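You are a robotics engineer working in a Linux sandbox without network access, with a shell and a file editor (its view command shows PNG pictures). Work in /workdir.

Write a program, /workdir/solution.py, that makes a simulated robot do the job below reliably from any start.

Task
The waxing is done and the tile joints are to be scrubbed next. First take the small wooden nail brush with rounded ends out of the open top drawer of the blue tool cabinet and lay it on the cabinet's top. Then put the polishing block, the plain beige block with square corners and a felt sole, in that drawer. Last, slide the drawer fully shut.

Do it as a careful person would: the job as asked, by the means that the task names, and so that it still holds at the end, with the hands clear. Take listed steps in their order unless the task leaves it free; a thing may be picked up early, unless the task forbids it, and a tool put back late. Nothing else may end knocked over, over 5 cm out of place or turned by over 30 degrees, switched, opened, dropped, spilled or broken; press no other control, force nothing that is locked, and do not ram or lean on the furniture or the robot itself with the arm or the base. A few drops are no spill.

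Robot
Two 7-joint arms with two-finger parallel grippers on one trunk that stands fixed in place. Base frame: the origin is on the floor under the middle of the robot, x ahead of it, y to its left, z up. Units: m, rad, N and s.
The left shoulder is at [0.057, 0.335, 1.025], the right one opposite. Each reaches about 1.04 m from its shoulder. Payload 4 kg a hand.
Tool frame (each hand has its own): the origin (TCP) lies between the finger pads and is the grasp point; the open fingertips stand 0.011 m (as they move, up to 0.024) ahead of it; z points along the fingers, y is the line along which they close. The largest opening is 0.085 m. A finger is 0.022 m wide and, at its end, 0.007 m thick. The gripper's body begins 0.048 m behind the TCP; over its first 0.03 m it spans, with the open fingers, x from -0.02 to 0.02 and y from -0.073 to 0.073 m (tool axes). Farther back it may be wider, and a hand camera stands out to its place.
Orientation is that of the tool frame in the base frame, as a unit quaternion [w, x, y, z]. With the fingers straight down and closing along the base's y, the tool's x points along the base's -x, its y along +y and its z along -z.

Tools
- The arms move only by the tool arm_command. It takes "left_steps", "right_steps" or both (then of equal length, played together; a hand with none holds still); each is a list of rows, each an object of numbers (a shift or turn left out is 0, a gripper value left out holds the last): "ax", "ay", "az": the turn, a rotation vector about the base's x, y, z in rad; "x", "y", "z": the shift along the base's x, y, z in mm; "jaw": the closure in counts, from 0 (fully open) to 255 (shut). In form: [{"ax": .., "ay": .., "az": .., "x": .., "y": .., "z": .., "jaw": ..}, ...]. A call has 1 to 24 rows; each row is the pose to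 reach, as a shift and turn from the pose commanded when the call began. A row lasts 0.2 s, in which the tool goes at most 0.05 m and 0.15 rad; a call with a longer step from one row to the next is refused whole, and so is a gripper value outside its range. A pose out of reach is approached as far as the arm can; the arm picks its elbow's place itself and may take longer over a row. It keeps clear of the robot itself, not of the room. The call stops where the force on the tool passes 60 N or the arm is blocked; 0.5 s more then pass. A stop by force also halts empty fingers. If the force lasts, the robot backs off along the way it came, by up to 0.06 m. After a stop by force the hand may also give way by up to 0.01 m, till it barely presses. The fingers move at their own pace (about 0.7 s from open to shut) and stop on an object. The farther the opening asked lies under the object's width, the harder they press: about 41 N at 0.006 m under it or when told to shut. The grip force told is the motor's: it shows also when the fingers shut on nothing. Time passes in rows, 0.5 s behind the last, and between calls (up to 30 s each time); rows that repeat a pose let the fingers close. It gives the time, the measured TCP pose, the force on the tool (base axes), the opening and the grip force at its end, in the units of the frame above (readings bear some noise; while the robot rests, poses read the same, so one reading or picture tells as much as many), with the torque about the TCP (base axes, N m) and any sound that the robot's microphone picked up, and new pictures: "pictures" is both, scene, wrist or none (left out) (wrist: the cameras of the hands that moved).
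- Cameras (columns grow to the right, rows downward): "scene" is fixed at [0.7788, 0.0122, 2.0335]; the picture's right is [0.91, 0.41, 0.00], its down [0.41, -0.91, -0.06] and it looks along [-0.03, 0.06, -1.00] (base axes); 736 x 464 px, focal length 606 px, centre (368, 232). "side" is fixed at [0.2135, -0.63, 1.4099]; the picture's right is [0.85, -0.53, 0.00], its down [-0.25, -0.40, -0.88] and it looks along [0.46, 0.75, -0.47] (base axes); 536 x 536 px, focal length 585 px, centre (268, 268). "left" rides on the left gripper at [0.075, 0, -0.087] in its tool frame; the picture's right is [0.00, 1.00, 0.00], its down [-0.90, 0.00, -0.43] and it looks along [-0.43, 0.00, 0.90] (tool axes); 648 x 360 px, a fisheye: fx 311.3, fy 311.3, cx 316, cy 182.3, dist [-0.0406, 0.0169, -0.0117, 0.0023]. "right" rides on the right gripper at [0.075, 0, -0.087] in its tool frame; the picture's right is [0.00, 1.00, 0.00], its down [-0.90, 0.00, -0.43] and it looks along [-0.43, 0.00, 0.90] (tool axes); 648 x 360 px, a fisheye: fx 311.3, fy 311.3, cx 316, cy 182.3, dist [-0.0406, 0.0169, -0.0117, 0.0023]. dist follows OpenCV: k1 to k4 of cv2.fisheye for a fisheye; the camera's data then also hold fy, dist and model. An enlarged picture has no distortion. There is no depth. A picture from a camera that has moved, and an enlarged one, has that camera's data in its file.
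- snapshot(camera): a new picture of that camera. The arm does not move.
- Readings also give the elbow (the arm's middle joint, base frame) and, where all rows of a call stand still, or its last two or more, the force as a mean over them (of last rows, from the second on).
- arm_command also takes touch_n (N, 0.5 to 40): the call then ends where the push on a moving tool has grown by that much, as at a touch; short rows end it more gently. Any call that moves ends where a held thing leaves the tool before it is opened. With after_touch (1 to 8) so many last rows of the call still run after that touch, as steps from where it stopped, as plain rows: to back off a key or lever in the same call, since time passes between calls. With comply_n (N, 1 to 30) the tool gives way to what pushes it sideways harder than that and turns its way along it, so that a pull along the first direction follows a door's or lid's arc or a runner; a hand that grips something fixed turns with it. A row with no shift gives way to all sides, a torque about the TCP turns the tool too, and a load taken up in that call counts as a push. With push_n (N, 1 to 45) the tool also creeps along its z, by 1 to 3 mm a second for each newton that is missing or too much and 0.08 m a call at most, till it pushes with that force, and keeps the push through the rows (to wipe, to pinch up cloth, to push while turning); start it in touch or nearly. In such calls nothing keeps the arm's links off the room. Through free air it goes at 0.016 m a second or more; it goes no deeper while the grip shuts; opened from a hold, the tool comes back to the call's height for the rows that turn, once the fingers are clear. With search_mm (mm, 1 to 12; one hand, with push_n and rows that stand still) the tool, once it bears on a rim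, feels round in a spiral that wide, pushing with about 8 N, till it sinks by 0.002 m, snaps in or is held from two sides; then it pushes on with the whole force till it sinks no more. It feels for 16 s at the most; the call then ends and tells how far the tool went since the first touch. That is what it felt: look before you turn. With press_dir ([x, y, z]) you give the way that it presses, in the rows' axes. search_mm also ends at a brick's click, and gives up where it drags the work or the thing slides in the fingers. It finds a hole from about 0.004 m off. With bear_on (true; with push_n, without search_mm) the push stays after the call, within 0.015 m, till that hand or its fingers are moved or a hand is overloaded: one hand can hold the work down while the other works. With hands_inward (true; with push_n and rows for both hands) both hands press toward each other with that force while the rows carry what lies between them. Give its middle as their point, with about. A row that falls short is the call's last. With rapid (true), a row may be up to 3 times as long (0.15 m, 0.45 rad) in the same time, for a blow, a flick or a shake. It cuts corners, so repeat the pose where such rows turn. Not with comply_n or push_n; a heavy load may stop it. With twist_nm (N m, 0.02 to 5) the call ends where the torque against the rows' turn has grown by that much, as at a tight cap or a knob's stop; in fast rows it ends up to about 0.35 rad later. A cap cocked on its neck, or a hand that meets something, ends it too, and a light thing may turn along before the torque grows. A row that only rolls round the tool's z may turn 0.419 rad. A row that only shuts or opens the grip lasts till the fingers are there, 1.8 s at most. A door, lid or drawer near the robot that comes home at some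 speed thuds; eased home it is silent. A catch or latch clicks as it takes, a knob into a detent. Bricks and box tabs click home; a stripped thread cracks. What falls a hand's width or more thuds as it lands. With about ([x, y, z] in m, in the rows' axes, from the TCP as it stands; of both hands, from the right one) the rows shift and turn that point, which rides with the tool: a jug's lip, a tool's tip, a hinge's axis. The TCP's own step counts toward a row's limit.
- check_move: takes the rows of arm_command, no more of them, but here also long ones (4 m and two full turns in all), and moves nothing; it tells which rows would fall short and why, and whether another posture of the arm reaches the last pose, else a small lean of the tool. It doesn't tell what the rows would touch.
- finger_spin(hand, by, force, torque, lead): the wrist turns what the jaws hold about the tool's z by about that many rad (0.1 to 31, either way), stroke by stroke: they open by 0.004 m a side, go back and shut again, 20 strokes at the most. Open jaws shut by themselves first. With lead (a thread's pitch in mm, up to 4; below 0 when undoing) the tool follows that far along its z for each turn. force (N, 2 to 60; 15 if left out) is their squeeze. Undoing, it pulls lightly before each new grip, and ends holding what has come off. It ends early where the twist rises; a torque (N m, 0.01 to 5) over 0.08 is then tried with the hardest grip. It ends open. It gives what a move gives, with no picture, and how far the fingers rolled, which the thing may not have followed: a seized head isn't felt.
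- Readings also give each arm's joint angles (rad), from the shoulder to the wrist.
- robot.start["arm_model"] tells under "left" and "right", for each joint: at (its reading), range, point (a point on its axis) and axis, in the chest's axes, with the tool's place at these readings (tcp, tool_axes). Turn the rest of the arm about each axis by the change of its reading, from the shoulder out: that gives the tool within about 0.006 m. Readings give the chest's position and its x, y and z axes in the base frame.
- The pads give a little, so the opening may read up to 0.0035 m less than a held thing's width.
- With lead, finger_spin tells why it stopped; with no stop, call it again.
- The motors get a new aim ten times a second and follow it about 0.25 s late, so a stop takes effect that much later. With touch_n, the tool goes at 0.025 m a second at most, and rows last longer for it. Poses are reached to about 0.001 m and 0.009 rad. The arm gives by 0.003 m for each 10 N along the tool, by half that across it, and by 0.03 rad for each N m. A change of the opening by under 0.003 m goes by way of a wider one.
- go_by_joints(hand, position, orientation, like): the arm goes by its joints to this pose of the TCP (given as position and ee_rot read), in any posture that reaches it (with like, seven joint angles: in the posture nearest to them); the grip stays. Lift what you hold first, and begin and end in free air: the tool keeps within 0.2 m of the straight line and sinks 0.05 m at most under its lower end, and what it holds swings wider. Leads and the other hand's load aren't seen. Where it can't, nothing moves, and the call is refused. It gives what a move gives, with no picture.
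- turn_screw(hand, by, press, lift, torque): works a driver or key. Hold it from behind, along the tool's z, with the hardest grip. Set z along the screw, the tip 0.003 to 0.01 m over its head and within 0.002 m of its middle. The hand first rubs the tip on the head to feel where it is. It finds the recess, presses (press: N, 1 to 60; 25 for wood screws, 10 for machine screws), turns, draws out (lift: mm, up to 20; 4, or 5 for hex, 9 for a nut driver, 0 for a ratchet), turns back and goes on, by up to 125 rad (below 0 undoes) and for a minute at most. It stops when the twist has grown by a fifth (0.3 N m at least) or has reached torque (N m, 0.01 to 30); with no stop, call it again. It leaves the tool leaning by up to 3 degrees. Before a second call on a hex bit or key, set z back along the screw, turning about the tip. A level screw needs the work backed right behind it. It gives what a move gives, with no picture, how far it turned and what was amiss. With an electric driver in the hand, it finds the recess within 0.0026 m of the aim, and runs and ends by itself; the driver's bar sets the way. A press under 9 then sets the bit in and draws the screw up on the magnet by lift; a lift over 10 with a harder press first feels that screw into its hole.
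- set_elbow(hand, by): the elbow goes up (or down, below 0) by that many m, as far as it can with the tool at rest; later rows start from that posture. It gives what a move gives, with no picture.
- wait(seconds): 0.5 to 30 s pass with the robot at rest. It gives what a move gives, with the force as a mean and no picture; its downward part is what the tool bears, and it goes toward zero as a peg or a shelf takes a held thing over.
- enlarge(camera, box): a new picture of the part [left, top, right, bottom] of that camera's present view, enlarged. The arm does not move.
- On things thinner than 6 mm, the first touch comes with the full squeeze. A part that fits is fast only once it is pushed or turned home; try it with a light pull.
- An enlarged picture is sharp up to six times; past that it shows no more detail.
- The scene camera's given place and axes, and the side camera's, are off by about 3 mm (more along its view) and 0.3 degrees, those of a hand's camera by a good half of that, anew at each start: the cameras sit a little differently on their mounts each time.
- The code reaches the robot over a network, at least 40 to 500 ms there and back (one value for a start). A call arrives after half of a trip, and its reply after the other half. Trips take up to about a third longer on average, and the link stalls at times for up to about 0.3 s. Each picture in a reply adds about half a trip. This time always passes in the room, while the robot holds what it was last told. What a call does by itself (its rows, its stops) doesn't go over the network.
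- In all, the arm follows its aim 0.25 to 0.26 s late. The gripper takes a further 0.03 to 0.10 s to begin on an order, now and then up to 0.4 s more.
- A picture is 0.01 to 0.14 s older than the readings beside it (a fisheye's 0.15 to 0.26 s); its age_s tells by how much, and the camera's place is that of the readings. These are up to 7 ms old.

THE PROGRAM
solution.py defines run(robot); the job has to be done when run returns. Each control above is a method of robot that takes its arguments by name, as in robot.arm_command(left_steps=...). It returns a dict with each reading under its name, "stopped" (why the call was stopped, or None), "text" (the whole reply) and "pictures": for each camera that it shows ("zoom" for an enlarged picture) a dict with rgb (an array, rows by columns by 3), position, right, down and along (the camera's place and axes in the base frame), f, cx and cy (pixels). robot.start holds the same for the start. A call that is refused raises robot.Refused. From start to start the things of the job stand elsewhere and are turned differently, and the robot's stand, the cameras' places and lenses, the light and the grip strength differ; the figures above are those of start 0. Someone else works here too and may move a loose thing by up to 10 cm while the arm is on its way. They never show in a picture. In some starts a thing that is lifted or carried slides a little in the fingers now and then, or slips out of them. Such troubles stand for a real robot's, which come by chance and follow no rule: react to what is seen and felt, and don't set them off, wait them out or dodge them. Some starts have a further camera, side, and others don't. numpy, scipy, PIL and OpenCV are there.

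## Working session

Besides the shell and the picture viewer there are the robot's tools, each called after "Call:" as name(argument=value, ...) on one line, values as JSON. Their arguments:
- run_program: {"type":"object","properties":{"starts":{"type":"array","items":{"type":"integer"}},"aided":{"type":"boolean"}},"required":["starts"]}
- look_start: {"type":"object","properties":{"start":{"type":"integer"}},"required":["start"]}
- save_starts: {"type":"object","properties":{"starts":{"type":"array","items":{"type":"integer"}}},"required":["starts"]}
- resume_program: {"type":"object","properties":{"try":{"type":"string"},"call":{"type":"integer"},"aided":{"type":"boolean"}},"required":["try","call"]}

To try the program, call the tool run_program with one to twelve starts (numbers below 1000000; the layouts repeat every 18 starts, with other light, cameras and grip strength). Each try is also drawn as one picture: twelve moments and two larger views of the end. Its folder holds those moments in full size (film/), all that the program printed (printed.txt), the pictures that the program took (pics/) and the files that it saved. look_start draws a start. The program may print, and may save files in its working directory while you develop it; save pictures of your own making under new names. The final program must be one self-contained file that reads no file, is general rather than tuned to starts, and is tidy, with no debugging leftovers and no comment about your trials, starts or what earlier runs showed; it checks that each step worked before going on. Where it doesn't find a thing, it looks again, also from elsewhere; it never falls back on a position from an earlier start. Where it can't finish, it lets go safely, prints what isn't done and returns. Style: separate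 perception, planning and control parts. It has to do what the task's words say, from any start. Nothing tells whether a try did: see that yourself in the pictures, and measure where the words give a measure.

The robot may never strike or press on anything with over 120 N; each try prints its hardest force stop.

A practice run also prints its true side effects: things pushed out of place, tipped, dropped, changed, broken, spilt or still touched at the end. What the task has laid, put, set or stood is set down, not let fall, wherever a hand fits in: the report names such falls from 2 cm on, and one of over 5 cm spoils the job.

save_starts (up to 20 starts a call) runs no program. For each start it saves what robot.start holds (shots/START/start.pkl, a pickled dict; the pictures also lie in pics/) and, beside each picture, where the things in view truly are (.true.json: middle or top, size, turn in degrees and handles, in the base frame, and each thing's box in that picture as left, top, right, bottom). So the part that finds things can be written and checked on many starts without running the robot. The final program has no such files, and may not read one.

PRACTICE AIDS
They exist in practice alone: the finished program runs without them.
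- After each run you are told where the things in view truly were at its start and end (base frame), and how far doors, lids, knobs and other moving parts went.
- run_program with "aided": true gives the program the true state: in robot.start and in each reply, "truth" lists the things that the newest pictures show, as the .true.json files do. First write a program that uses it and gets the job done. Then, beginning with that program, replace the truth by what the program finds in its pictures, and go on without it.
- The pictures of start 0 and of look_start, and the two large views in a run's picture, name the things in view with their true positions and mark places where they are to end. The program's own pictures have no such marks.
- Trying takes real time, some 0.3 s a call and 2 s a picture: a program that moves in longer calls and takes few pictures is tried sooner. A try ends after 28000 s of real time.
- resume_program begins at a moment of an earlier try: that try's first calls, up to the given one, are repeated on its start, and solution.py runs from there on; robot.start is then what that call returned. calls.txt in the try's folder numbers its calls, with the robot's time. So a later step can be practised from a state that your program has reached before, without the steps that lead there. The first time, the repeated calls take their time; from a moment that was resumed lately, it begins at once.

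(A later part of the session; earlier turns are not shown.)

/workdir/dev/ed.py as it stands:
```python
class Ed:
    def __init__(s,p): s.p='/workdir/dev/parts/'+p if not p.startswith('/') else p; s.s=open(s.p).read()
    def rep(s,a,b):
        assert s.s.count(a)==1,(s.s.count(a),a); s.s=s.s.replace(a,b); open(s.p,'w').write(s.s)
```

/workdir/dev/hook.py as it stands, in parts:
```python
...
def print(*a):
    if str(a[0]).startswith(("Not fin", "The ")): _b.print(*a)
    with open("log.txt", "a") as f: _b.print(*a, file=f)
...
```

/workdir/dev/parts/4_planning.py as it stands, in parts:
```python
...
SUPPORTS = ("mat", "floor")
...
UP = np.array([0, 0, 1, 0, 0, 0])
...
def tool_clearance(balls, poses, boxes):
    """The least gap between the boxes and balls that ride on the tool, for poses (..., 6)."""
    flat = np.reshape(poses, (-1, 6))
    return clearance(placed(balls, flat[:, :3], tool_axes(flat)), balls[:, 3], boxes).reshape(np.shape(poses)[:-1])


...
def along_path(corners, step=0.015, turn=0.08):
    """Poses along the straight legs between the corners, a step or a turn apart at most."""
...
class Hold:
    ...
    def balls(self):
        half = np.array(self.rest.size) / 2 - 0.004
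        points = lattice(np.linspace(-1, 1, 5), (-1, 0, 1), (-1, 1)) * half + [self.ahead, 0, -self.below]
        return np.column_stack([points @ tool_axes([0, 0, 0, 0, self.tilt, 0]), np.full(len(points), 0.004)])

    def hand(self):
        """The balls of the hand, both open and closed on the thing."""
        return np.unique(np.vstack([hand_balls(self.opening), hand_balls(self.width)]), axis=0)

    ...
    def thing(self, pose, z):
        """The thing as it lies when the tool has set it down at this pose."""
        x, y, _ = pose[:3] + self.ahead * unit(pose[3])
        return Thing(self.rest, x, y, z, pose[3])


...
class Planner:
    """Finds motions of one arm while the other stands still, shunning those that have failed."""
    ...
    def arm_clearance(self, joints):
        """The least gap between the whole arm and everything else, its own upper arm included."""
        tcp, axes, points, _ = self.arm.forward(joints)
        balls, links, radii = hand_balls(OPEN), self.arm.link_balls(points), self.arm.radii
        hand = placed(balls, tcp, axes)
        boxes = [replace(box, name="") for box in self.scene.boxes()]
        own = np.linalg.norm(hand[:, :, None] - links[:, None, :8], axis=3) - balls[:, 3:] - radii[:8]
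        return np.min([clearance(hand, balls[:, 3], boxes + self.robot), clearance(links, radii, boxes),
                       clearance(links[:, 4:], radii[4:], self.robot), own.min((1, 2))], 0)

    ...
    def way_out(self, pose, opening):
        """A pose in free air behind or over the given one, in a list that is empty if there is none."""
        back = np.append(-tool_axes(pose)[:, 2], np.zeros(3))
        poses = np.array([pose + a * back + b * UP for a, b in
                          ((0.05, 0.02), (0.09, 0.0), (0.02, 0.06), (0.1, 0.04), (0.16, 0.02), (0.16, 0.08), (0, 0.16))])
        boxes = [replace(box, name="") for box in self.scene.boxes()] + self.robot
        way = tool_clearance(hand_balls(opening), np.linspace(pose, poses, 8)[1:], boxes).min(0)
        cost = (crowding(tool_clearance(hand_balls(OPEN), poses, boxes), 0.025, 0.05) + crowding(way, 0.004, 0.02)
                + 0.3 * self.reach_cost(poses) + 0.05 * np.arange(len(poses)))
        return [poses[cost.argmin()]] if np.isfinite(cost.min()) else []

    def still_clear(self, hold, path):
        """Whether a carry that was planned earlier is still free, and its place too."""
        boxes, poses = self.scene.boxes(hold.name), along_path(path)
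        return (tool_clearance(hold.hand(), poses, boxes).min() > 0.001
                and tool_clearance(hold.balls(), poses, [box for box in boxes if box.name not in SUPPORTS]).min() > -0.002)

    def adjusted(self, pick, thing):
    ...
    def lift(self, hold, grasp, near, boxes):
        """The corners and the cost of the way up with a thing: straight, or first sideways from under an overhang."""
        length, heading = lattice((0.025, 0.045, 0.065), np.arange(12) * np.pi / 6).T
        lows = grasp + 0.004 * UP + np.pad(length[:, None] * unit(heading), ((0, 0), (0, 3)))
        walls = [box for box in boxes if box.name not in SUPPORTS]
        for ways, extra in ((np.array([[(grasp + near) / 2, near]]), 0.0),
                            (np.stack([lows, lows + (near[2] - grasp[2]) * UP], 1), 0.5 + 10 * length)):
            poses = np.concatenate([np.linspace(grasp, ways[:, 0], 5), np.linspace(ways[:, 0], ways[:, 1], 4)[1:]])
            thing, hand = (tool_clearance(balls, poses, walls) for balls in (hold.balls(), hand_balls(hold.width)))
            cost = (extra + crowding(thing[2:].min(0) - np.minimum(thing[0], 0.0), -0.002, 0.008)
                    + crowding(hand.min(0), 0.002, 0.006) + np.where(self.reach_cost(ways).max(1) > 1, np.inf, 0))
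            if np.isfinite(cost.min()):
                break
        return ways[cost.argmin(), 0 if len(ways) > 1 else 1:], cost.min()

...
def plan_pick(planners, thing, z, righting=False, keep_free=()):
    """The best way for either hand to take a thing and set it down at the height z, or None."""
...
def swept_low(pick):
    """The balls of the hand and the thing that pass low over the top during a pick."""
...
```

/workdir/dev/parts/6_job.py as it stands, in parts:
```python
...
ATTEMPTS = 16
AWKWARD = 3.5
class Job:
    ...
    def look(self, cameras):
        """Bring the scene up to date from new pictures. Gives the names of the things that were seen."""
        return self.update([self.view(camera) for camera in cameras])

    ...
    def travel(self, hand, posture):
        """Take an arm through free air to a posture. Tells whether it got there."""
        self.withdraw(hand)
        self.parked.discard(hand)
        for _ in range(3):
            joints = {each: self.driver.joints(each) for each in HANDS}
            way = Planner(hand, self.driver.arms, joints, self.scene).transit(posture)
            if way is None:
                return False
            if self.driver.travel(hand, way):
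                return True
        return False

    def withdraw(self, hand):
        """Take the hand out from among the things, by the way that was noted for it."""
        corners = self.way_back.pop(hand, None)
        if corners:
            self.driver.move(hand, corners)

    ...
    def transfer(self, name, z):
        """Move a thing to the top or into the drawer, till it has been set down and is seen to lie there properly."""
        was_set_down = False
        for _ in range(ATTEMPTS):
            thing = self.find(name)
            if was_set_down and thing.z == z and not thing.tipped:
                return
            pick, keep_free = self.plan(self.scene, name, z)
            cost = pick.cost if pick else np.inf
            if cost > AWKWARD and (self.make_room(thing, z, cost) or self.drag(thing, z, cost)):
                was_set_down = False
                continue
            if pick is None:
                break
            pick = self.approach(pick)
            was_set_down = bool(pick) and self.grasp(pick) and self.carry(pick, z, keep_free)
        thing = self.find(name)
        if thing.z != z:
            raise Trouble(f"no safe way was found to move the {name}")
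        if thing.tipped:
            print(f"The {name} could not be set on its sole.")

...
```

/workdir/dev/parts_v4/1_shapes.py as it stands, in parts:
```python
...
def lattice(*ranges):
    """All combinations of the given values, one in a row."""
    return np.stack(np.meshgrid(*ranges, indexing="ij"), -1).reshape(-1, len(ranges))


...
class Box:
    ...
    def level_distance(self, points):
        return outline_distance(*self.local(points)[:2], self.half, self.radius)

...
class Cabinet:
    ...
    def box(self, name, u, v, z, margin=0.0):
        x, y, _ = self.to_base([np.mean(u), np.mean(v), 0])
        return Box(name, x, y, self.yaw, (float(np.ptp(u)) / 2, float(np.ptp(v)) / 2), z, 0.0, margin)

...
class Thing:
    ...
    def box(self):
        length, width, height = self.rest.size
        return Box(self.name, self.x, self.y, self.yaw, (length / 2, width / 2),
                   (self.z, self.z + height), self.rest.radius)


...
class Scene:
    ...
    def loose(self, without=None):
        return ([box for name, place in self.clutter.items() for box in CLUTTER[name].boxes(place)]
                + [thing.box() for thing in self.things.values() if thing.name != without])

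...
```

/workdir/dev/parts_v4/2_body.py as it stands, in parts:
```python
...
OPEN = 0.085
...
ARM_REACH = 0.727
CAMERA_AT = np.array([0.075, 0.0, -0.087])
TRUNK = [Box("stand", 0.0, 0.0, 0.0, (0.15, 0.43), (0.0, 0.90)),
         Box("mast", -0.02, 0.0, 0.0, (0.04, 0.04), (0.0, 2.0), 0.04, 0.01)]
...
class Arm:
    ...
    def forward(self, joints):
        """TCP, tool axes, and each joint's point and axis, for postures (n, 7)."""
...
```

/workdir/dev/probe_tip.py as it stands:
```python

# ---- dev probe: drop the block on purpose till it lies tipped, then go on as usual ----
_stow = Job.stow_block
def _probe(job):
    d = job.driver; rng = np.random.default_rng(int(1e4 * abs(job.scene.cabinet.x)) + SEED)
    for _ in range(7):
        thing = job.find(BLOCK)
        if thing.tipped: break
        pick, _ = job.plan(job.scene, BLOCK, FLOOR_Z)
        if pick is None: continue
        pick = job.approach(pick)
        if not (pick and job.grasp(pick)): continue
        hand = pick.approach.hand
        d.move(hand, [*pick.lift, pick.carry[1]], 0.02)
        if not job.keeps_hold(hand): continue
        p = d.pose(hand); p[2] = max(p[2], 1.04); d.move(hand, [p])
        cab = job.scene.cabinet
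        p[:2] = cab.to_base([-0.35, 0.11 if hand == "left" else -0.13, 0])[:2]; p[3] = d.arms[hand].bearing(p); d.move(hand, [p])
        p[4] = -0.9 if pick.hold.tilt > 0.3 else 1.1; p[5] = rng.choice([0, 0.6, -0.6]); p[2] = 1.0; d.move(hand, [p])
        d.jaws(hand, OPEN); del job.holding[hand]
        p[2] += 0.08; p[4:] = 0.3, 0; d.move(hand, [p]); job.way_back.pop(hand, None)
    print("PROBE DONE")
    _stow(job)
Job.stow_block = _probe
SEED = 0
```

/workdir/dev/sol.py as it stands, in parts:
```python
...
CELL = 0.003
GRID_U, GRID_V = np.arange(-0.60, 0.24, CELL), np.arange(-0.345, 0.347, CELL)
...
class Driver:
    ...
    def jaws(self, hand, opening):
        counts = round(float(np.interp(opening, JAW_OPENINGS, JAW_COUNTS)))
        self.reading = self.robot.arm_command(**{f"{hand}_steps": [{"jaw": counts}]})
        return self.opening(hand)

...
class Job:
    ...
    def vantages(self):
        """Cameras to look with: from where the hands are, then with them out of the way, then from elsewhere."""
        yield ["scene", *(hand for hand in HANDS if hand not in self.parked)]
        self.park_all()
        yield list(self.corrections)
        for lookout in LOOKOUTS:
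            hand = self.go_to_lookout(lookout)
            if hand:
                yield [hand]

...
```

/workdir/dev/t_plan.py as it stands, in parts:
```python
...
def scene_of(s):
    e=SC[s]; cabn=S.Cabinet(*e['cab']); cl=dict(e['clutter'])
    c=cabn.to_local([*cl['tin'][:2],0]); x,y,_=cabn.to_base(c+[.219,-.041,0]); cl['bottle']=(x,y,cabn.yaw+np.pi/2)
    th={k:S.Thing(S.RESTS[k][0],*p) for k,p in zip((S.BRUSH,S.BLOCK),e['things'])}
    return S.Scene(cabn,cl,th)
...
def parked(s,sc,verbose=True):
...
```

```bash
cd /workdir
python - <<'E'
import sys; sys.path.insert(0,'dev')
from ed import Ed
e=Ed('6_job.py')
e.rep("        yield list(self.corrections)\n","        yield sorted({\"scene\", *self.corrections})\n")
E
sh dev/build.sh dev; awk 'length>120{print FILENAME": "FNR": "$0}' dev/parts/*.py; python - <<'E'
import ast,re,collections
src=open('/workdir/dev/sol.py').read(); t=ast.parse(src)
names=set()
for n in ast.walk(t):
    if isinstance(n,(ast.FunctionDef,ast.ClassDef)): names.add(n.name)
    if isinstance(n,ast.Name) and isinstance(n.ctx,ast.Store): names.add(n.id)
    if isinstance(n,ast.Attribute) and isinstance(n.ctx,ast.Store): names.add(n.attr)
    if isinstance(n,ast.arg): names.add(n.arg)
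c=collections.Counter(re.findall(r'\w+',src))
print('once:',[n for n in names if c[n]<2])
for f in ast.walk(t):
    if isinstance(f,ast.FunctionDef):
        st={n.id for n in ast.walk(f) if isinstance(n,ast.Name) and isinstance(n.ctx,ast.Store)}|{a.arg for a in f.args.args}
        ld={n.id for n in ast.walk(f) if isinstance(n,ast.Name) and isinstance(n.ctx,ast.Load)}
        u=st-ld-{'_','__','self'}
        if u: print(f.name,u)
for cue in re.findall(r'^            "([a-z ]+)":',src,re.M): 
    if src.count(f'"{cue}"')<2: print('cue',cue)
E
```

```text
dev/parts/1_shapes.py: 275:              np.vstack([lattice([-0.137], (-0.009, 0.009), (0.064, 0.074)), lattice([0], (-0.009, 0.009), (0.05, 0.064))])),
dev/parts/4_planning.py: 466:             cv2.circle(kept, (round((v - GRID_V[0]) / CELL), round((u - GRID_U[0]) / CELL)), round(radius / CELL), 0, -1)
dev/parts/4_planning.py: 498:                           ((0.05, 0.02), (0.09, 0.0), (0.02, 0.06), (0.1, 0.04), (0.16, 0.02), (0.16, 0.08), (0, 0.16))])
dev/parts/4_planning.py: 509:                 and tool_clearance(hold.balls(), poses, [box for box in boxes if box.name not in SUPPORTS]).min() > -0.002)
once: ['CAMERA_AT', '__']
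parking {'axes'}
```

```bash
cd /workdir; export OMP_NUM_THREADS=1; python - <<'E'
import sys; sys.path.insert(0,'dev')
from ed import Ed
e=Ed('1_shapes.py')
e.rep('''             np.vstack([lattice([-0.137], (-0.009, 0.009), (0.064, 0.074)), lattice([0], (-0.009, 0.009), (0.05, 0.064))])),
''','''             np.vstack([lattice([-0.137], (-0.009, 0.009), (0.064, 0.074)),
                        lattice([0.0], (-0.009, 0.009), (0.050, 0.064))])),
''')
e=Ed('2_body.py'); e.rep("CAMERA_AT = np.array([0.075, 0.0, -0.087])\n","")
e=Ed('4_planning.py')
e.rep('''            cv2.circle(kept, (round((v - GRID_V[0]) / CELL), round((u - GRID_U[0]) / CELL)), round(radius / CELL), 0, -1)
''','''            cell = round((v - GRID_V[0]) / CELL), round((u - GRID_U[0]) / CELL)
            cv2.circle(kept, cell, round(radius / CELL), 0, -1)
''')
e.rep('''        poses = np.array([pose + a * back + b * UP for a, b in
                          ((0.05, 0.02), (0.09, 0.0), (0.02, 0.06), (0.1, 0.04), (0.16, 0.02), (0.16, 0.08), (0, 0.16))])
''','''        steps = ((0.05, 0.02), (0.09, 0.0), (0.02, 0.06), (0.1, 0.04), (0.16, 0.02), (0.16, 0.08), (0.0, 0.16))
        poses = np.array([pose + a * back + b * UP for a, b in steps])
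''')
e.rep('''        return (tool_clearance(hold.hand(), poses, boxes).min() > 0.001
                and tool_clearance(hold.balls(), poses, [box for box in boxes if box.name not in SUPPORTS]).min() > -0.002)
''','''        walls = [box for box in boxes if box.name not in SUPPORTS]
        return (tool_clearance(hold.hand(), poses, boxes).min() > 0.001
                and tool_clearance(hold.balls(), poses, walls).min() > -0.002)
''')
e.rep("        tcp, axes, points, _ = self.arm.forward(joints)\n        marks","        tcp, _, points, _ = self.arm.forward(joints)\n        marks")
e=Ed('6_job.py')
e.rep("        for _ in range(ATTEMPTS):","        for attempt in range(ATTEMPTS):")
e.rep("            if cost > AWKWARD and (self","            if cost > AWKWARD + 0.3 * attempt and (self")
e.rep('''            self.withdraw(hand)
        self.failed.append(motion)
        driver.jaws(hand, OPEN)''','''            self.withdraw(hand)
            seen = self.look(["scene", hand]).get(thing.name)
        if not seen or np.linalg.norm(seen.foot - thing.foot) < 0.01:
            self.failed.append(motion)
        driver.jaws(hand, OPEN)''')
E
sh dev/build.sh dev; cd dev; cat > t_over.py <<'E'
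from t_mc import *
def over(p,sc):
    P=S.along_path(p.carry,0.005); c=np.array([p.hold.thing(q,1).foot for q in P]); out={}
    for b in sc.loose(p.thing.name):
        if b.name!='card':
            n=(b.level_distance(c)<0.02).sum()*5
            if n: out[b.name]=max(n,out.get(b.name,0))
    return f'c{p.cost:.1f} len{len(P)*5} {out}'
def one(s):
    sc=scene_of(s); A,J=parked(s,sc,False); PL=lambda: [S.Planner(h,A,J,sc) for h in S.HANDS]
    b=S.plan_pick(PL(),sc.things[S.BLOCK],S.FLOOR_Z)
    r=S.plan_pick(PL(),sc.things[S.BRUSH],S.MAT_Z,False,S.swept_low(b))
    return f'{s} block {over(b,sc)} | brush {over(r,sc)}'
if __name__=='__main__':
    for r in mp.Pool(2).imap(one,range(18)): print(r)
E
python t_over.py
```

```text
0 block c2.6 len425 {} | brush c1.6 len585 {}
1 block c2.6 len460 {} | brush c1.0 len475 {}
2 block c1.6 len400 {} | brush c2.5 len440 {}
3 block c0.4 len315 {} | brush c1.9 len325 {}
4 block c1.2 len360 {} | brush c1.7 len625 {'tin': np.int64(125), 'polishing block': np.int64(115)}
5 block c2.7 len490 {'tin': np.int64(145)} | brush c0.9 len455 {}
6 block c2.9 len360 {} | brush c4.1 len435 {}
7 block c2.4 len360 {} | brush c1.0 len570 {}
8 block c1.6 len395 {} | brush c1.1 len535 {}
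9 block c2.0 len320 {} | brush c2.0 len520 {}
10 block c2.1 len360 {} | brush c1.1 len545 {'tin': np.int64(70), 'polishing block': np.int64(80)}
11 block c2.4 len435 {} | brush c0.8 len625 {}
12 block c3.0 len425 {} | brush c3.2 len505 {'tin': np.int64(150)}
13 block c2.1 len310 {} | brush c0.5 len420 {}
14 block c1.6 len495 {} | brush c1.2 len605 {}
15 block c1.7 len445 {} | brush c0.5 len480 {}
16 block c4.4 len520 {} | brush c2.1 len695 {}
17 block c3.4 len695 {} | brush c0.4 len355 {}
```

```bash
cd /workdir; ls; wc -l dev/parts/*; cat dev/build.sh
```

```text
dev
pics
runs
shots
solution.py
start0
   319 dev/parts/1_shapes.py
   166 dev/parts/2_body.py
   521 dev/parts/3_perception.py
   650 dev/parts/4_planning.py
   105 dev/parts/5_control.py
   449 dev/parts/6_job.py
  2210 total
cd /workdir; cat dev/parts/[0-9]*.py > dev/sol.py
case "$1" in dev) ;; log) cat dev/sol.py dev/hook.py > solution.py;; *) cp dev/sol.py solution.py;; esac
```

```bash
cd /workdir; cat dev/parts/6_job.py dev/parts/5_control.py
```

```text
# ======================================================================================
# The job
# ======================================================================================

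LOOKOUTS = ((-0.36, 0.0, 1.22, 1.12), (-0.36, -0.16, 1.2, 0.9), (-0.36, 0.16, 1.2, 0.9),
            (-0.40, 0.0, 1.14, 0.4), (-0.45, 0.0, 1.06, 0.95))
ATTEMPTS = 16
AWKWARD = 3.5


class Job:
    def __init__(self, robot):
        self.driver = Driver(robot)
        self.fixed = [name for name in ("scene", "side") if name in robot.start["pictures"]]
        self.scene = None
        self.overview = None
        self.corrections = {}
        self.tints = {}
        self.parks = {}
        self.parked = set()
        self.holding = {}
        self.way_back = {}
        self.failed = []

    # ---- looking ----

    def view(self, camera):
        balls = [self.driver.balls()]
        for hand, hold in self.holding.items():
            position, rotation = self.driver.frame(hand)
            balls.append(np.column_stack([placed(hold.balls(), position, rotation.as_matrix()),
                                          hold.balls()[:, 3] + 0.012]))
        view = View(self.driver.picture(camera), np.vstack(balls))
        if camera in self.corrections:
            view.shift(*self.corrections[camera])
        if self.overview:
            self.tints[camera] = max(view.tint_beside(self.overview, self.scene), self.tints.get(camera, (-1, None)),
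                                     key=lambda each: each[0])
            view.balance(self.scene.cabinet, self.tints[camera][1])
        return view

    def look(self, cameras):
        """Bring the scene up to date from new pictures. Gives the names of the things that were seen."""
        return self.update([self.view(camera) for camera in cameras])

    def update(self, views):
        held = [hold.name for hold in self.holding.values()]
        return update_scene(self.scene, [name for name in RESTS if name not in held], views)

    def find_cabinet(self):
        """Find the cabinet from where the arms are, or else with the hands drawn back."""
        for _ in range(4):
            fixed, moving = ([self.view(camera) for camera in cameras] for cameras in (self.fixed, HANDS))
            cabinet = (locate_cabinet(fixed[:1], moving) or locate_cabinet(fixed[1:], moving)
                       or locate_cabinet(moving, fixed))
            if cabinet:
                self.scene = Scene(cabinet)
                for view in fixed:
                    view.balance(cabinet)
                self.update(fixed[:1])
                self.overview = fixed[0]
                return
            for hand, arm in self.driver.arms.items():
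                pose = self.driver.pose(hand)
                pose[:3] += 0.15 * (arm.shoulder - pose[:3]) * [1, 1, 0] + [0, 0, 0.03]
                self.driver.move(hand, [pose], touch_n=10)
        raise Trouble("the cabinet with its open drawer is not to be seen")

    def survey(self):
        """Measure the cabinet with a hand camera, which is the more exact, and set the fixed cameras by it."""
        fixed = {camera: self.view(camera) for camera in self.fixed}
        self.overview, self.tints = fixed["scene"], {}
        self.overview.balance(self.scene.cabinet)
        for lookout in LOOKOUTS[:3]:
            hand = self.go_to_lookout(lookout)
            if hand is None:
                continue
            view = self.view(hand)
            cabinet, _, matched, visible = fit_cabinet(self.scene.cabinet, [view], 0.001)
            if matched > 0.6 and visible > 0.45:
                break
        else:
            raise Trouble("the cabinet could not be measured")
        for camera, each in fixed.items():
            believed, height, matched, visible = fit_cabinet(cabinet, [each])
            if matched > 0.5 and visible > 0.3:
                self.corrections[camera] = (believed, height, cabinet)
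                each.shift(believed, height, cabinet)
        views = [view, fixed["scene"]]
        self.scene = Scene(replace(cabinet, out=measure_drawer(cabinet, views, 0.1)[0]))
        self.update(views)
        self.scene.odd = unexplained(self.scene, views)

    def go_to_lookout(self, lookout):
        motion = self.engage_best(lambda planner: planner.lookout(*lookout))
        return motion and motion.hand

    def vantages(self):
        """Cameras to look with: from where the hands are, then with them out of the way, then from elsewhere."""
        yield ["scene", *(hand for hand in HANDS if hand not in self.parked)]
        self.park_all()
        yield sorted({"scene", *self.corrections})
        for lookout in LOOKOUTS:
            hand = self.go_to_lookout(lookout)
            if hand:
                yield [hand]

    def find(self, name):
        """Look for a thing till it is seen plainly, or else take its best sighting; it may lie far in the drawer."""
        for _ in range(2):
            sightings = []
            for cameras in self.vantages():
                thing = self.look(cameras).get(name)
                sightings += [thing] if thing else []
                if thing and thing.quality > PLAIN:
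                    return thing
            self.scene.things.pop(name, None)
            if sightings:
                return self.scene.things.setdefault(name, max(sightings, key=lambda each: each.quality))
            if not any(self.pull_drawer(out) for out in self.wider_openings()[-1:]):
                break
        raise Trouble(f"the {name} is not to be found")

    # ---- getting about ----

    def planner(self, hand, scene=None):
        """A planner for one hand that takes the other to be parked, once it has a place for that."""
        joints = {each: self.parks[each] if each != hand and each in self.parks else self.driver.joints(each)
                  for each in HANDS}
        return Planner(hand, self.driver.arms, joints, scene or self.scene, self.failed)

    def planners(self, scene=None):
        return [self.planner(hand, scene) for hand in HANDS]

    def travel(self, hand, posture):
        """Take an arm through free air to a posture. Tells whether it got there."""
        self.withdraw(hand)
        self.parked.discard(hand)
        for _ in range(3):
            joints = {each: self.driver.joints(each) for each in HANDS}
            way = Planner(hand, self.driver.arms, joints, self.scene).transit(posture)
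            if way is None:
                return False
            if self.driver.travel(hand, way):
                return True
        return False

    def withdraw(self, hand):
        """Take the hand out from among the things, by the way that was noted for it."""
        corners = self.way_back.pop(hand, None)
        if corners:
            self.driver.move(hand, corners)

    def park(self, hand):
        if hand in self.parked:
            return True
        self.withdraw(hand)
        for posture in [self.parks[hand]] if hand in self.parks else self.planner(hand).parking(self.overview.eye):
            if self.travel(hand, posture):
                self.parks[hand] = self.driver.joints(hand)
                self.parked.add(hand)
                return True
        return False

    def park_all(self):
        if not all([self.park(hand) for hand in HANDS]) and not all(self.park(hand) for hand in HANDS):
            raise Trouble("an arm has no clear way")

    def engage(self, motion, opening=OPEN):
        """Park the other arm and bring this one to the start of a motion. Tells whether that worked."""
        if not np.isfinite(motion.cost) or not all(self.park(hand) for hand in HANDS if hand != motion.hand):
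            return False
        if not self.travel(motion.hand, motion.posture):
            if not (self.park(motion.hand) and self.travel(motion.hand, motion.posture)):
                return False
        if abs(self.driver.opening(motion.hand) - opening) > 0.003:
            self.driver.jaws(motion.hand, opening)
        return True

    def engage_best(self, plan, opening=OPEN):
        """Bring the hand that is better placed for a planned motion to its start. Gives the motion, or None."""
        motions = sorted(map(plan, self.planners()), key=lambda each: each.cost + 0.2 * (each.hand in self.parked))
        return next((motion for motion in motions if self.engage(motion, opening)), None)

    # ---- moving a thing ----

    def plan(self, scene, name, z):
        """The best pick of a thing, and the room on the top that the block's pick will need afterwards."""
        thing, block, keep_free = scene.things[name], scene.things.get(BLOCK), ()
        if name == BRUSH and block:
            later = plan_pick(self.planners(scene), block, FLOOR_Z)
            keep_free = swept_low(later) if later else [(*block.foot, 0.12)]
        pick = plan_pick(self.planners(scene), thing, z, True, keep_free) if thing.tipped else None
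        return pick or plan_pick(self.planners(scene), thing, z, False, keep_free), keep_free

    def transfer(self, name, z):
        """Move a thing to the top or into the drawer, till it has been set down and is seen to lie there properly."""
        was_set_down = False
        for attempt in range(ATTEMPTS):
            thing = self.find(name)
            if was_set_down and thing.z == z and not thing.tipped:
                return
            pick, keep_free = self.plan(self.scene, name, z)
            cost = pick.cost if pick else np.inf
            if cost > AWKWARD + 0.3 * attempt and (self.make_room(thing, z, cost) or self.drag(thing, z, cost)):
                was_set_down = False
< truncated lines 241-272 >
...     self.way_back[hand] = [over, standoff]
                if driver.feel(hand, start - 0.006 * UP, 3.0) and abs(driver.pose(hand)[2] - start[2]) < 0.005:
                    driver.move(hand, [end], 0.005, push_n=5.0, press_dir=[0, 0, -1])
                    self.way_back[hand].insert(0, driver.pose(hand) + (clear - end))
            self.withdraw(hand)
            seen = self.look(["scene", hand]).get(thing.name)
        if not seen or np.linalg.norm(seen.foot - thing.foot) < 0.01:
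            self.failed.append(motion)
        driver.jaws(hand, OPEN)
        return True

    def approach(self, pick):
        """Bring the open hand just over the thing, looking on the way. Gives the corrected pick, or None."""
        hand, name = pick.approach.hand, pick.thing.name
        if not self.engage(pick.approach, pick.hold.opening):
            self.failed.append(pick.approach)
            return None
        for stage in (1, 2):
            views = [self.view("scene"), self.view(hand)]
            thing = self.update(views).get(name)
            if thing:
                close = fit_thing(thing, views[1:], self.scene.blinds(thing), (0.005, 0.003, 0.002))
                thing = close if close.quality > SURE else thing
            corrected = thing and self.planner(hand).adjusted(pick, thing)
            if corrected:
                standoff, via, near, _ = corrected.approach.path
                self.way_back[hand] = [via, standoff]
            if not (corrected and self.driver.move(hand, [via, near][stage - 1:])):
                if not thing or np.linalg.norm(thing.foot - pick.thing.foot) < 0.008:
                    self.failed.append(pick.approach)
                self.withdraw(hand)
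                return None
            pick = corrected
        return pick

    def grasp(self, pick):
        """Go down round the thing and close on it. Tells whether the fingers hold something of its width."""
        hand, hold = pick.approach.hand, pick.hold
        near, grasp = pick.approach.path[2:]
        self.way_back[hand] = [near, *self.way_back[hand]]
        if self.straddle(hand, near, grasp, hold.opening - hold.width < 0.01):
            if -0.006 < self.driver.jaws(hand, 0.0) - hold.width < 0.008:
                self.holding[hand] = hold
                del self.scene.things[hold.name]
                return True
            self.driver.jaws(hand, hold.opening)
        self.failed.append(pick.approach)
        self.withdraw(hand)
        return False

    def straddle(self, hand, near, grasp, tight):
        """Lower the open fingers round a thing; where it is a tight fit and one meets it, try a little to each side."""
        across = np.append(tool_axes(grasp)[:, 1], np.zeros(3))
        for aside in (0.0, 0.003, -0.003) if tight else (0.0,):
            self.driver.move(hand, [near + aside * across], 0.012)
            self.driver.feel(hand, grasp + aside * across, 5.0, fine=0.008)
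            if np.linalg.norm((self.driver.pose(hand) - grasp - aside * across)[:3]) < 0.005:
                return True
        return False

    def grips(self, hand):
        return self.driver.opening(hand) > 0.6 * self.holding[hand].width

    def keeps_hold(self, hand):
        """Whether the thing is still in the fingers; if it is gone, the hand backs away."""
        if self.grips(hand):
            return True
        del self.holding[hand]
        self.way_back[hand] = self.planner(hand).way_out(self.driver.pose(hand), 0.0)
        self.withdraw(hand)
        self.driver.jaws(hand, OPEN)
        return False

    def carry(self, pick, z, keep_free):
        """Lift the held thing, carry it to a free place and set it down. Tells whether it got there."""
        hand, hold, driver = pick.approach.hand, pick.hold, self.driver
        driver.move(hand, pick.lift, 0.012)
        path = pick.carry
        for _ in range(3):
            if not self.keeps_hold(hand):
                return False
            self.look(["scene", hand])
            planner = self.planner(hand)
            if path is None or not planner.still_clear(hold, path):
                path = planner.carry(hold, driver.pose(hand), z, keep_free).path
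            if path is None:
                break
            arrived = driver.move(hand, path[:-1], 0.02)
            if not self.keeps_hold(hand):
                return False
            if arrived and self.set_down(hand, path, z):
                return True
            keep_free, path = [*keep_free, (*hold.thing(path[-1], z).foot, 0.04)], None
        if self.keeps_hold(hand):
            self.put_back(hand)
        return False

    def set_down(self, hand, path, z):
        """Lower the held thing till it touches and let go, unless it touches far too early."""
        hold, driver, (above, place) = self.holding[hand], self.driver, path[-2:]
        driver.feel(hand, place - 0.012 * UP, 2.5)
        if self.grips(hand) and driver.pose(hand)[2] > place[2] + 0.006:
            driver.feel(hand, place, 9.0)
        if not self.grips(hand) or driver.pose(hand)[2] > place[2] + 0.028:
            driver.move(hand, [above], 0.012)
            return False
        driver.jaws(hand, hold.opening)
        del self.holding[hand]
        self.scene.things[hold.name] = hold.thing(place, z)
        driver.move(hand, [above], 0.012)
        self.way_back[hand] = [path[-3], *self.planner(hand).way_out(path[-3], hold.opening)]
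        self.withdraw(hand)
        return True

    def put_back(self, hand):
        """Set the held thing down on what is right under it."""
        hold, high = self.holding.pop(hand), self.driver.pose(hand)
        self.driver.feel(hand, high - (high[2] - FLOOR_Z) * UP, 3.0)
        self.driver.jaws(hand, hold.opening)
        self.driver.move(hand, [high], 0.012)
        self.way_back[hand] = self.planner(hand).way_out(high, hold.opening)
        self.withdraw(hand)

    # ---- the drawer ----

    def wider_openings(self):
        """How much farther out the drawer can be, and still be clear of the robot and be pushed home again."""
        scenes = [self.scene.with_drawer(out) for out in self.scene.cabinet.out + np.array([0.035, 0.07, 0.105])]
        return [scene.cabinet.out for scene in scenes
                if scene.cabinet.out < FULLY_OUT - 0.012 and clear_of_trunk(scene.cabinet)
                and any(np.isfinite(planner.push().cost) for planner in self.planners(scene))]

    def pull_drawer(self, out):
        """Draw the drawer out that far. Tells whether it moved."""
        cabinet = self.scene.cabinet
        motion = self.engage_best(lambda planner: planner.pull(out), 0.0)
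        if motion is None:
            return False
        hand, (over, behind, drawn) = motion.hand, motion.path
        if not self.driver.feel(hand, behind, 5.0, fine=0.004):
            self.driver.feel(hand, drawn, 20.0, fine=0.004)
        free = self.driver.pose(hand)
        free[:3] += 0.012 * unit(cabinet.yaw)
        self.driver.move(hand, [free, free + (over - behind)])
        self.driver.jaws(hand, OPEN)
        out, _ = measure_drawer(cabinet, [self.view("scene"), self.view(hand)], 0.1)
        self.scene = self.scene.with_drawer(out)
        return out > cabinet.out + 0.01

    def shut_drawer(self):
        """Push the drawer home gently, till both the fingers' place and the pictures show it shut."""
        for force in (12.0, 20.0, 30.0):
            cabinet = self.scene.cabinet
            motion = self.engage_best(Planner.push, 0.0)
            if motion is None:
                raise Trouble("the drawer's pull is out of reach")
            hand, (over, before, shut) = motion.hand, motion.path
            inward = np.append(unit(cabinet.yaw), np.zeros(3))
            if not self.driver.feel(hand, before, 5.0, fine=0.004):
                self.driver.feel(hand, shut + 0.008 * inward, force, fine=0.04)
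            reached = self.driver.pose(hand)
            left = (shut - reached) @ inward
            back = reached - min(0.05, (reached - before) @ inward) * inward
            self.driver.move(hand, [back, back + over - before])
            out, plain = measure_drawer(cabinet, [self.view("scene"), self.view(hand)])
            if left < 0.007 and (out < 0.008 or plain < 0.2):
                self.scene = self.scene.with_drawer(0.0)
                return
            self.scene = self.scene.with_drawer(out if plain > 0.2 else left)
        raise Trouble("the drawer does not shut")

    # ---- the whole ----

    def steps(self):
        """The task's steps in their order, each with what is left undone if it fails."""
        return (("the nail brush is not on the cabinet's top", self.lay_brush),
                ("the polishing block is not in the drawer", self.stow_block),
                ("the drawer is not shut", self.shut_drawer))

    def lay_brush(self):
        self.find_cabinet()
        self.park_all()
        self.survey()
        self.transfer(BRUSH, MAT_Z)

    def stow_block(self):
        self.transfer(BLOCK, FLOOR_Z)
        if BRUSH not in self.scene.things or self.scene.things[BRUSH].z != MAT_Z:
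            self.transfer(BRUSH, MAT_Z)

    def let_go(self):
        """Set down whatever is held right where it is, and take the hands away."""
        for hand in list(self.holding):
            self.put_back(hand)
        if self.scene:
            for hand in HANDS:
                self.park(hand)


def run(robot):
    job = Job(robot)
    steps = job.steps()
    for done, (_, step) in enumerate(steps):
        try:
            step()
        except (Trouble, robot.Refused) as trouble:
            print(f"Not finished, as {trouble}: " + "; ".join(undone for undone, _ in steps[done:]) + ".")
            break
    try:
        job.let_go()
    except robot.Refused as trouble:
        print(f"The hands could not be taken away: {trouble}")
# ======================================================================================
# Control
# ======================================================================================

JAW_OPENINGS, JAW_COUNTS = (0.0, 0.002, 0.0382, 0.0526, OPEN), (255, 240, 140, 100, 0)
ROW_KEYS = ("x", "y", "z", "ax", "ay", "az")


class Trouble(Exception):
    """A step that can't be finished."""


class Driver:
    """Moves the arms and the fingers, takes pictures, and keeps the newest readings."""

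    def __init__(self, robot):
        self.robot, self.reading = robot, robot.start
        self.arms = {hand: Arm(robot.start["arm_model"][hand], robot.start["chest position"],
                               robot.start["chest axes"]) for hand in HANDS}

    def joints(self, hand):
        return np.array(self.reading[f"{hand}_joint angles"], float)

    def opening(self, hand):
        return self.reading[f"{hand}_opening"]

    def frame(self, hand):
        w, x, y, z = self.reading[f"{hand}_ee_rot"]
        return np.array(self.reading[f"{hand}_position"], float), Rotation.from_quat([x, y, z, w])

    def pose(self, hand):
        position, rotation = self.frame(hand)
        return pose_of(position, rotation.as_matrix())

    def balls(self):
        return np.vstack([self.arms[hand].balls(self.joints(hand), self.opening(hand)) for hand in HANDS])

    def picture(self, camera):
        """A picture; a hand camera's lags behind its place, so the arm comes to rest first."""
        if camera in HANDS:
            self.reading = self.robot.wait(seconds=0.5)
        return self.robot.snapshot(camera=camera)["pictures"][camera]

    def jaws(self, hand, opening):
        counts = round(float(np.interp(opening, JAW_OPENINGS, JAW_COUNTS)))
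        self.reading = self.robot.arm_command(**{f"{hand}_steps": [{"jaw": counts}]})
        return self.opening(hand)

    def play(self, hand, poses, **options):
        """Pass through poses, one in a row. Tells whether the last one was reached with no stop."""
        for first in range(0, len(poses), 24):
            part = poses[first:first + 24]
            position, rotation = self.frame(hand)
            turns = (Rotation.from_matrix(tool_axes(part)) * rotation.inv()).as_rotvec()
            rows = np.column_stack([1000 * (part[:, :3] - position), turns]).tolist()
            self.reading = self.robot.arm_command(**{f"{hand}_steps": [dict(zip(ROW_KEYS, row)) for row in rows]},
                                                  **options)
            position, rotation = self.frame(hand)
            askew = (Rotation.from_matrix(tool_axes(part[-1])) * rotation.inv()).magnitude()
            if self.reading["stopped"] or np.linalg.norm(position - part[-1, :3]) > 0.005 or askew > 0.06:
                return False
        return True

    def move(self, hand, corners, step=0.025, **options):
        """Go along straight legs, coming to rest at each corner. Tells whether the end was reached."""
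        last = self.pose(hand)
        last[3] = corners[0][3] + wrap(last[3] - corners[0][3])
        for corner in corners:
            if np.abs(corner - last) @ [1, 1, 1, 0.05, 0.05, 0.05] > 0.0015:
                if not self.play(hand, along_path([last, corner], step, 3.5 * step)[1:], **options):
                    return False
                last = corner
        return True

    def feel(self, hand, goal, force, fine=0.02):
        """Go slowly toward a pose, more slowly over the last stretch. Tells whether a touch ended the move."""
        start = self.pose(hand)
        start[3] = goal[3] + wrap(start[3] - goal[3])
        share = min(1.0, fine / max(np.linalg.norm(goal[:3] - start[:3]), 1e-6))
        slow = goal + share * (start - goal)
        poses = np.vstack([along_path([start, slow], 0.005)[1:], along_path([slow, goal], 0.002)[1:]])
        self.play(hand, poses, touch_n=force)
        return bool(self.reading["stopped"])

    def travel(self, hand, postures):
        """Go by the joints through postures, in stages short enough to keep to the planned way."""
        arm = self.arms[hand]
        for goal in postures:
            start = self.joints(hand)
            count = int(np.ceil(max(np.abs(goal - start)[:6].max() / 0.7, abs(goal - start)[6] / 2.0)))
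            for stage in np.linspace(start, goal, count + 1)[1:]:
                (position,), (axes,), _, _ = arm.forward(stage[None])
                x, y, z, w = Rotation.from_matrix(axes).as_quat().tolist()
                try:
                    self.reading = self.robot.go_by_joints(hand=hand, position=position.tolist(),
                                                           orientation=[w, x, y, z], like=stage.tolist())
                except self.robot.Refused:
                    return False
                points = arm.forward(np.array([self.joints(hand), stage]))[2]
                if (self.reading["stopped"] or np.linalg.norm(points[0] - points[1], axis=1).max() > 0.06
                        or np.abs(self.joints(hand) - stage)[3:].max() > 0.6):
                    return False
        return True
```

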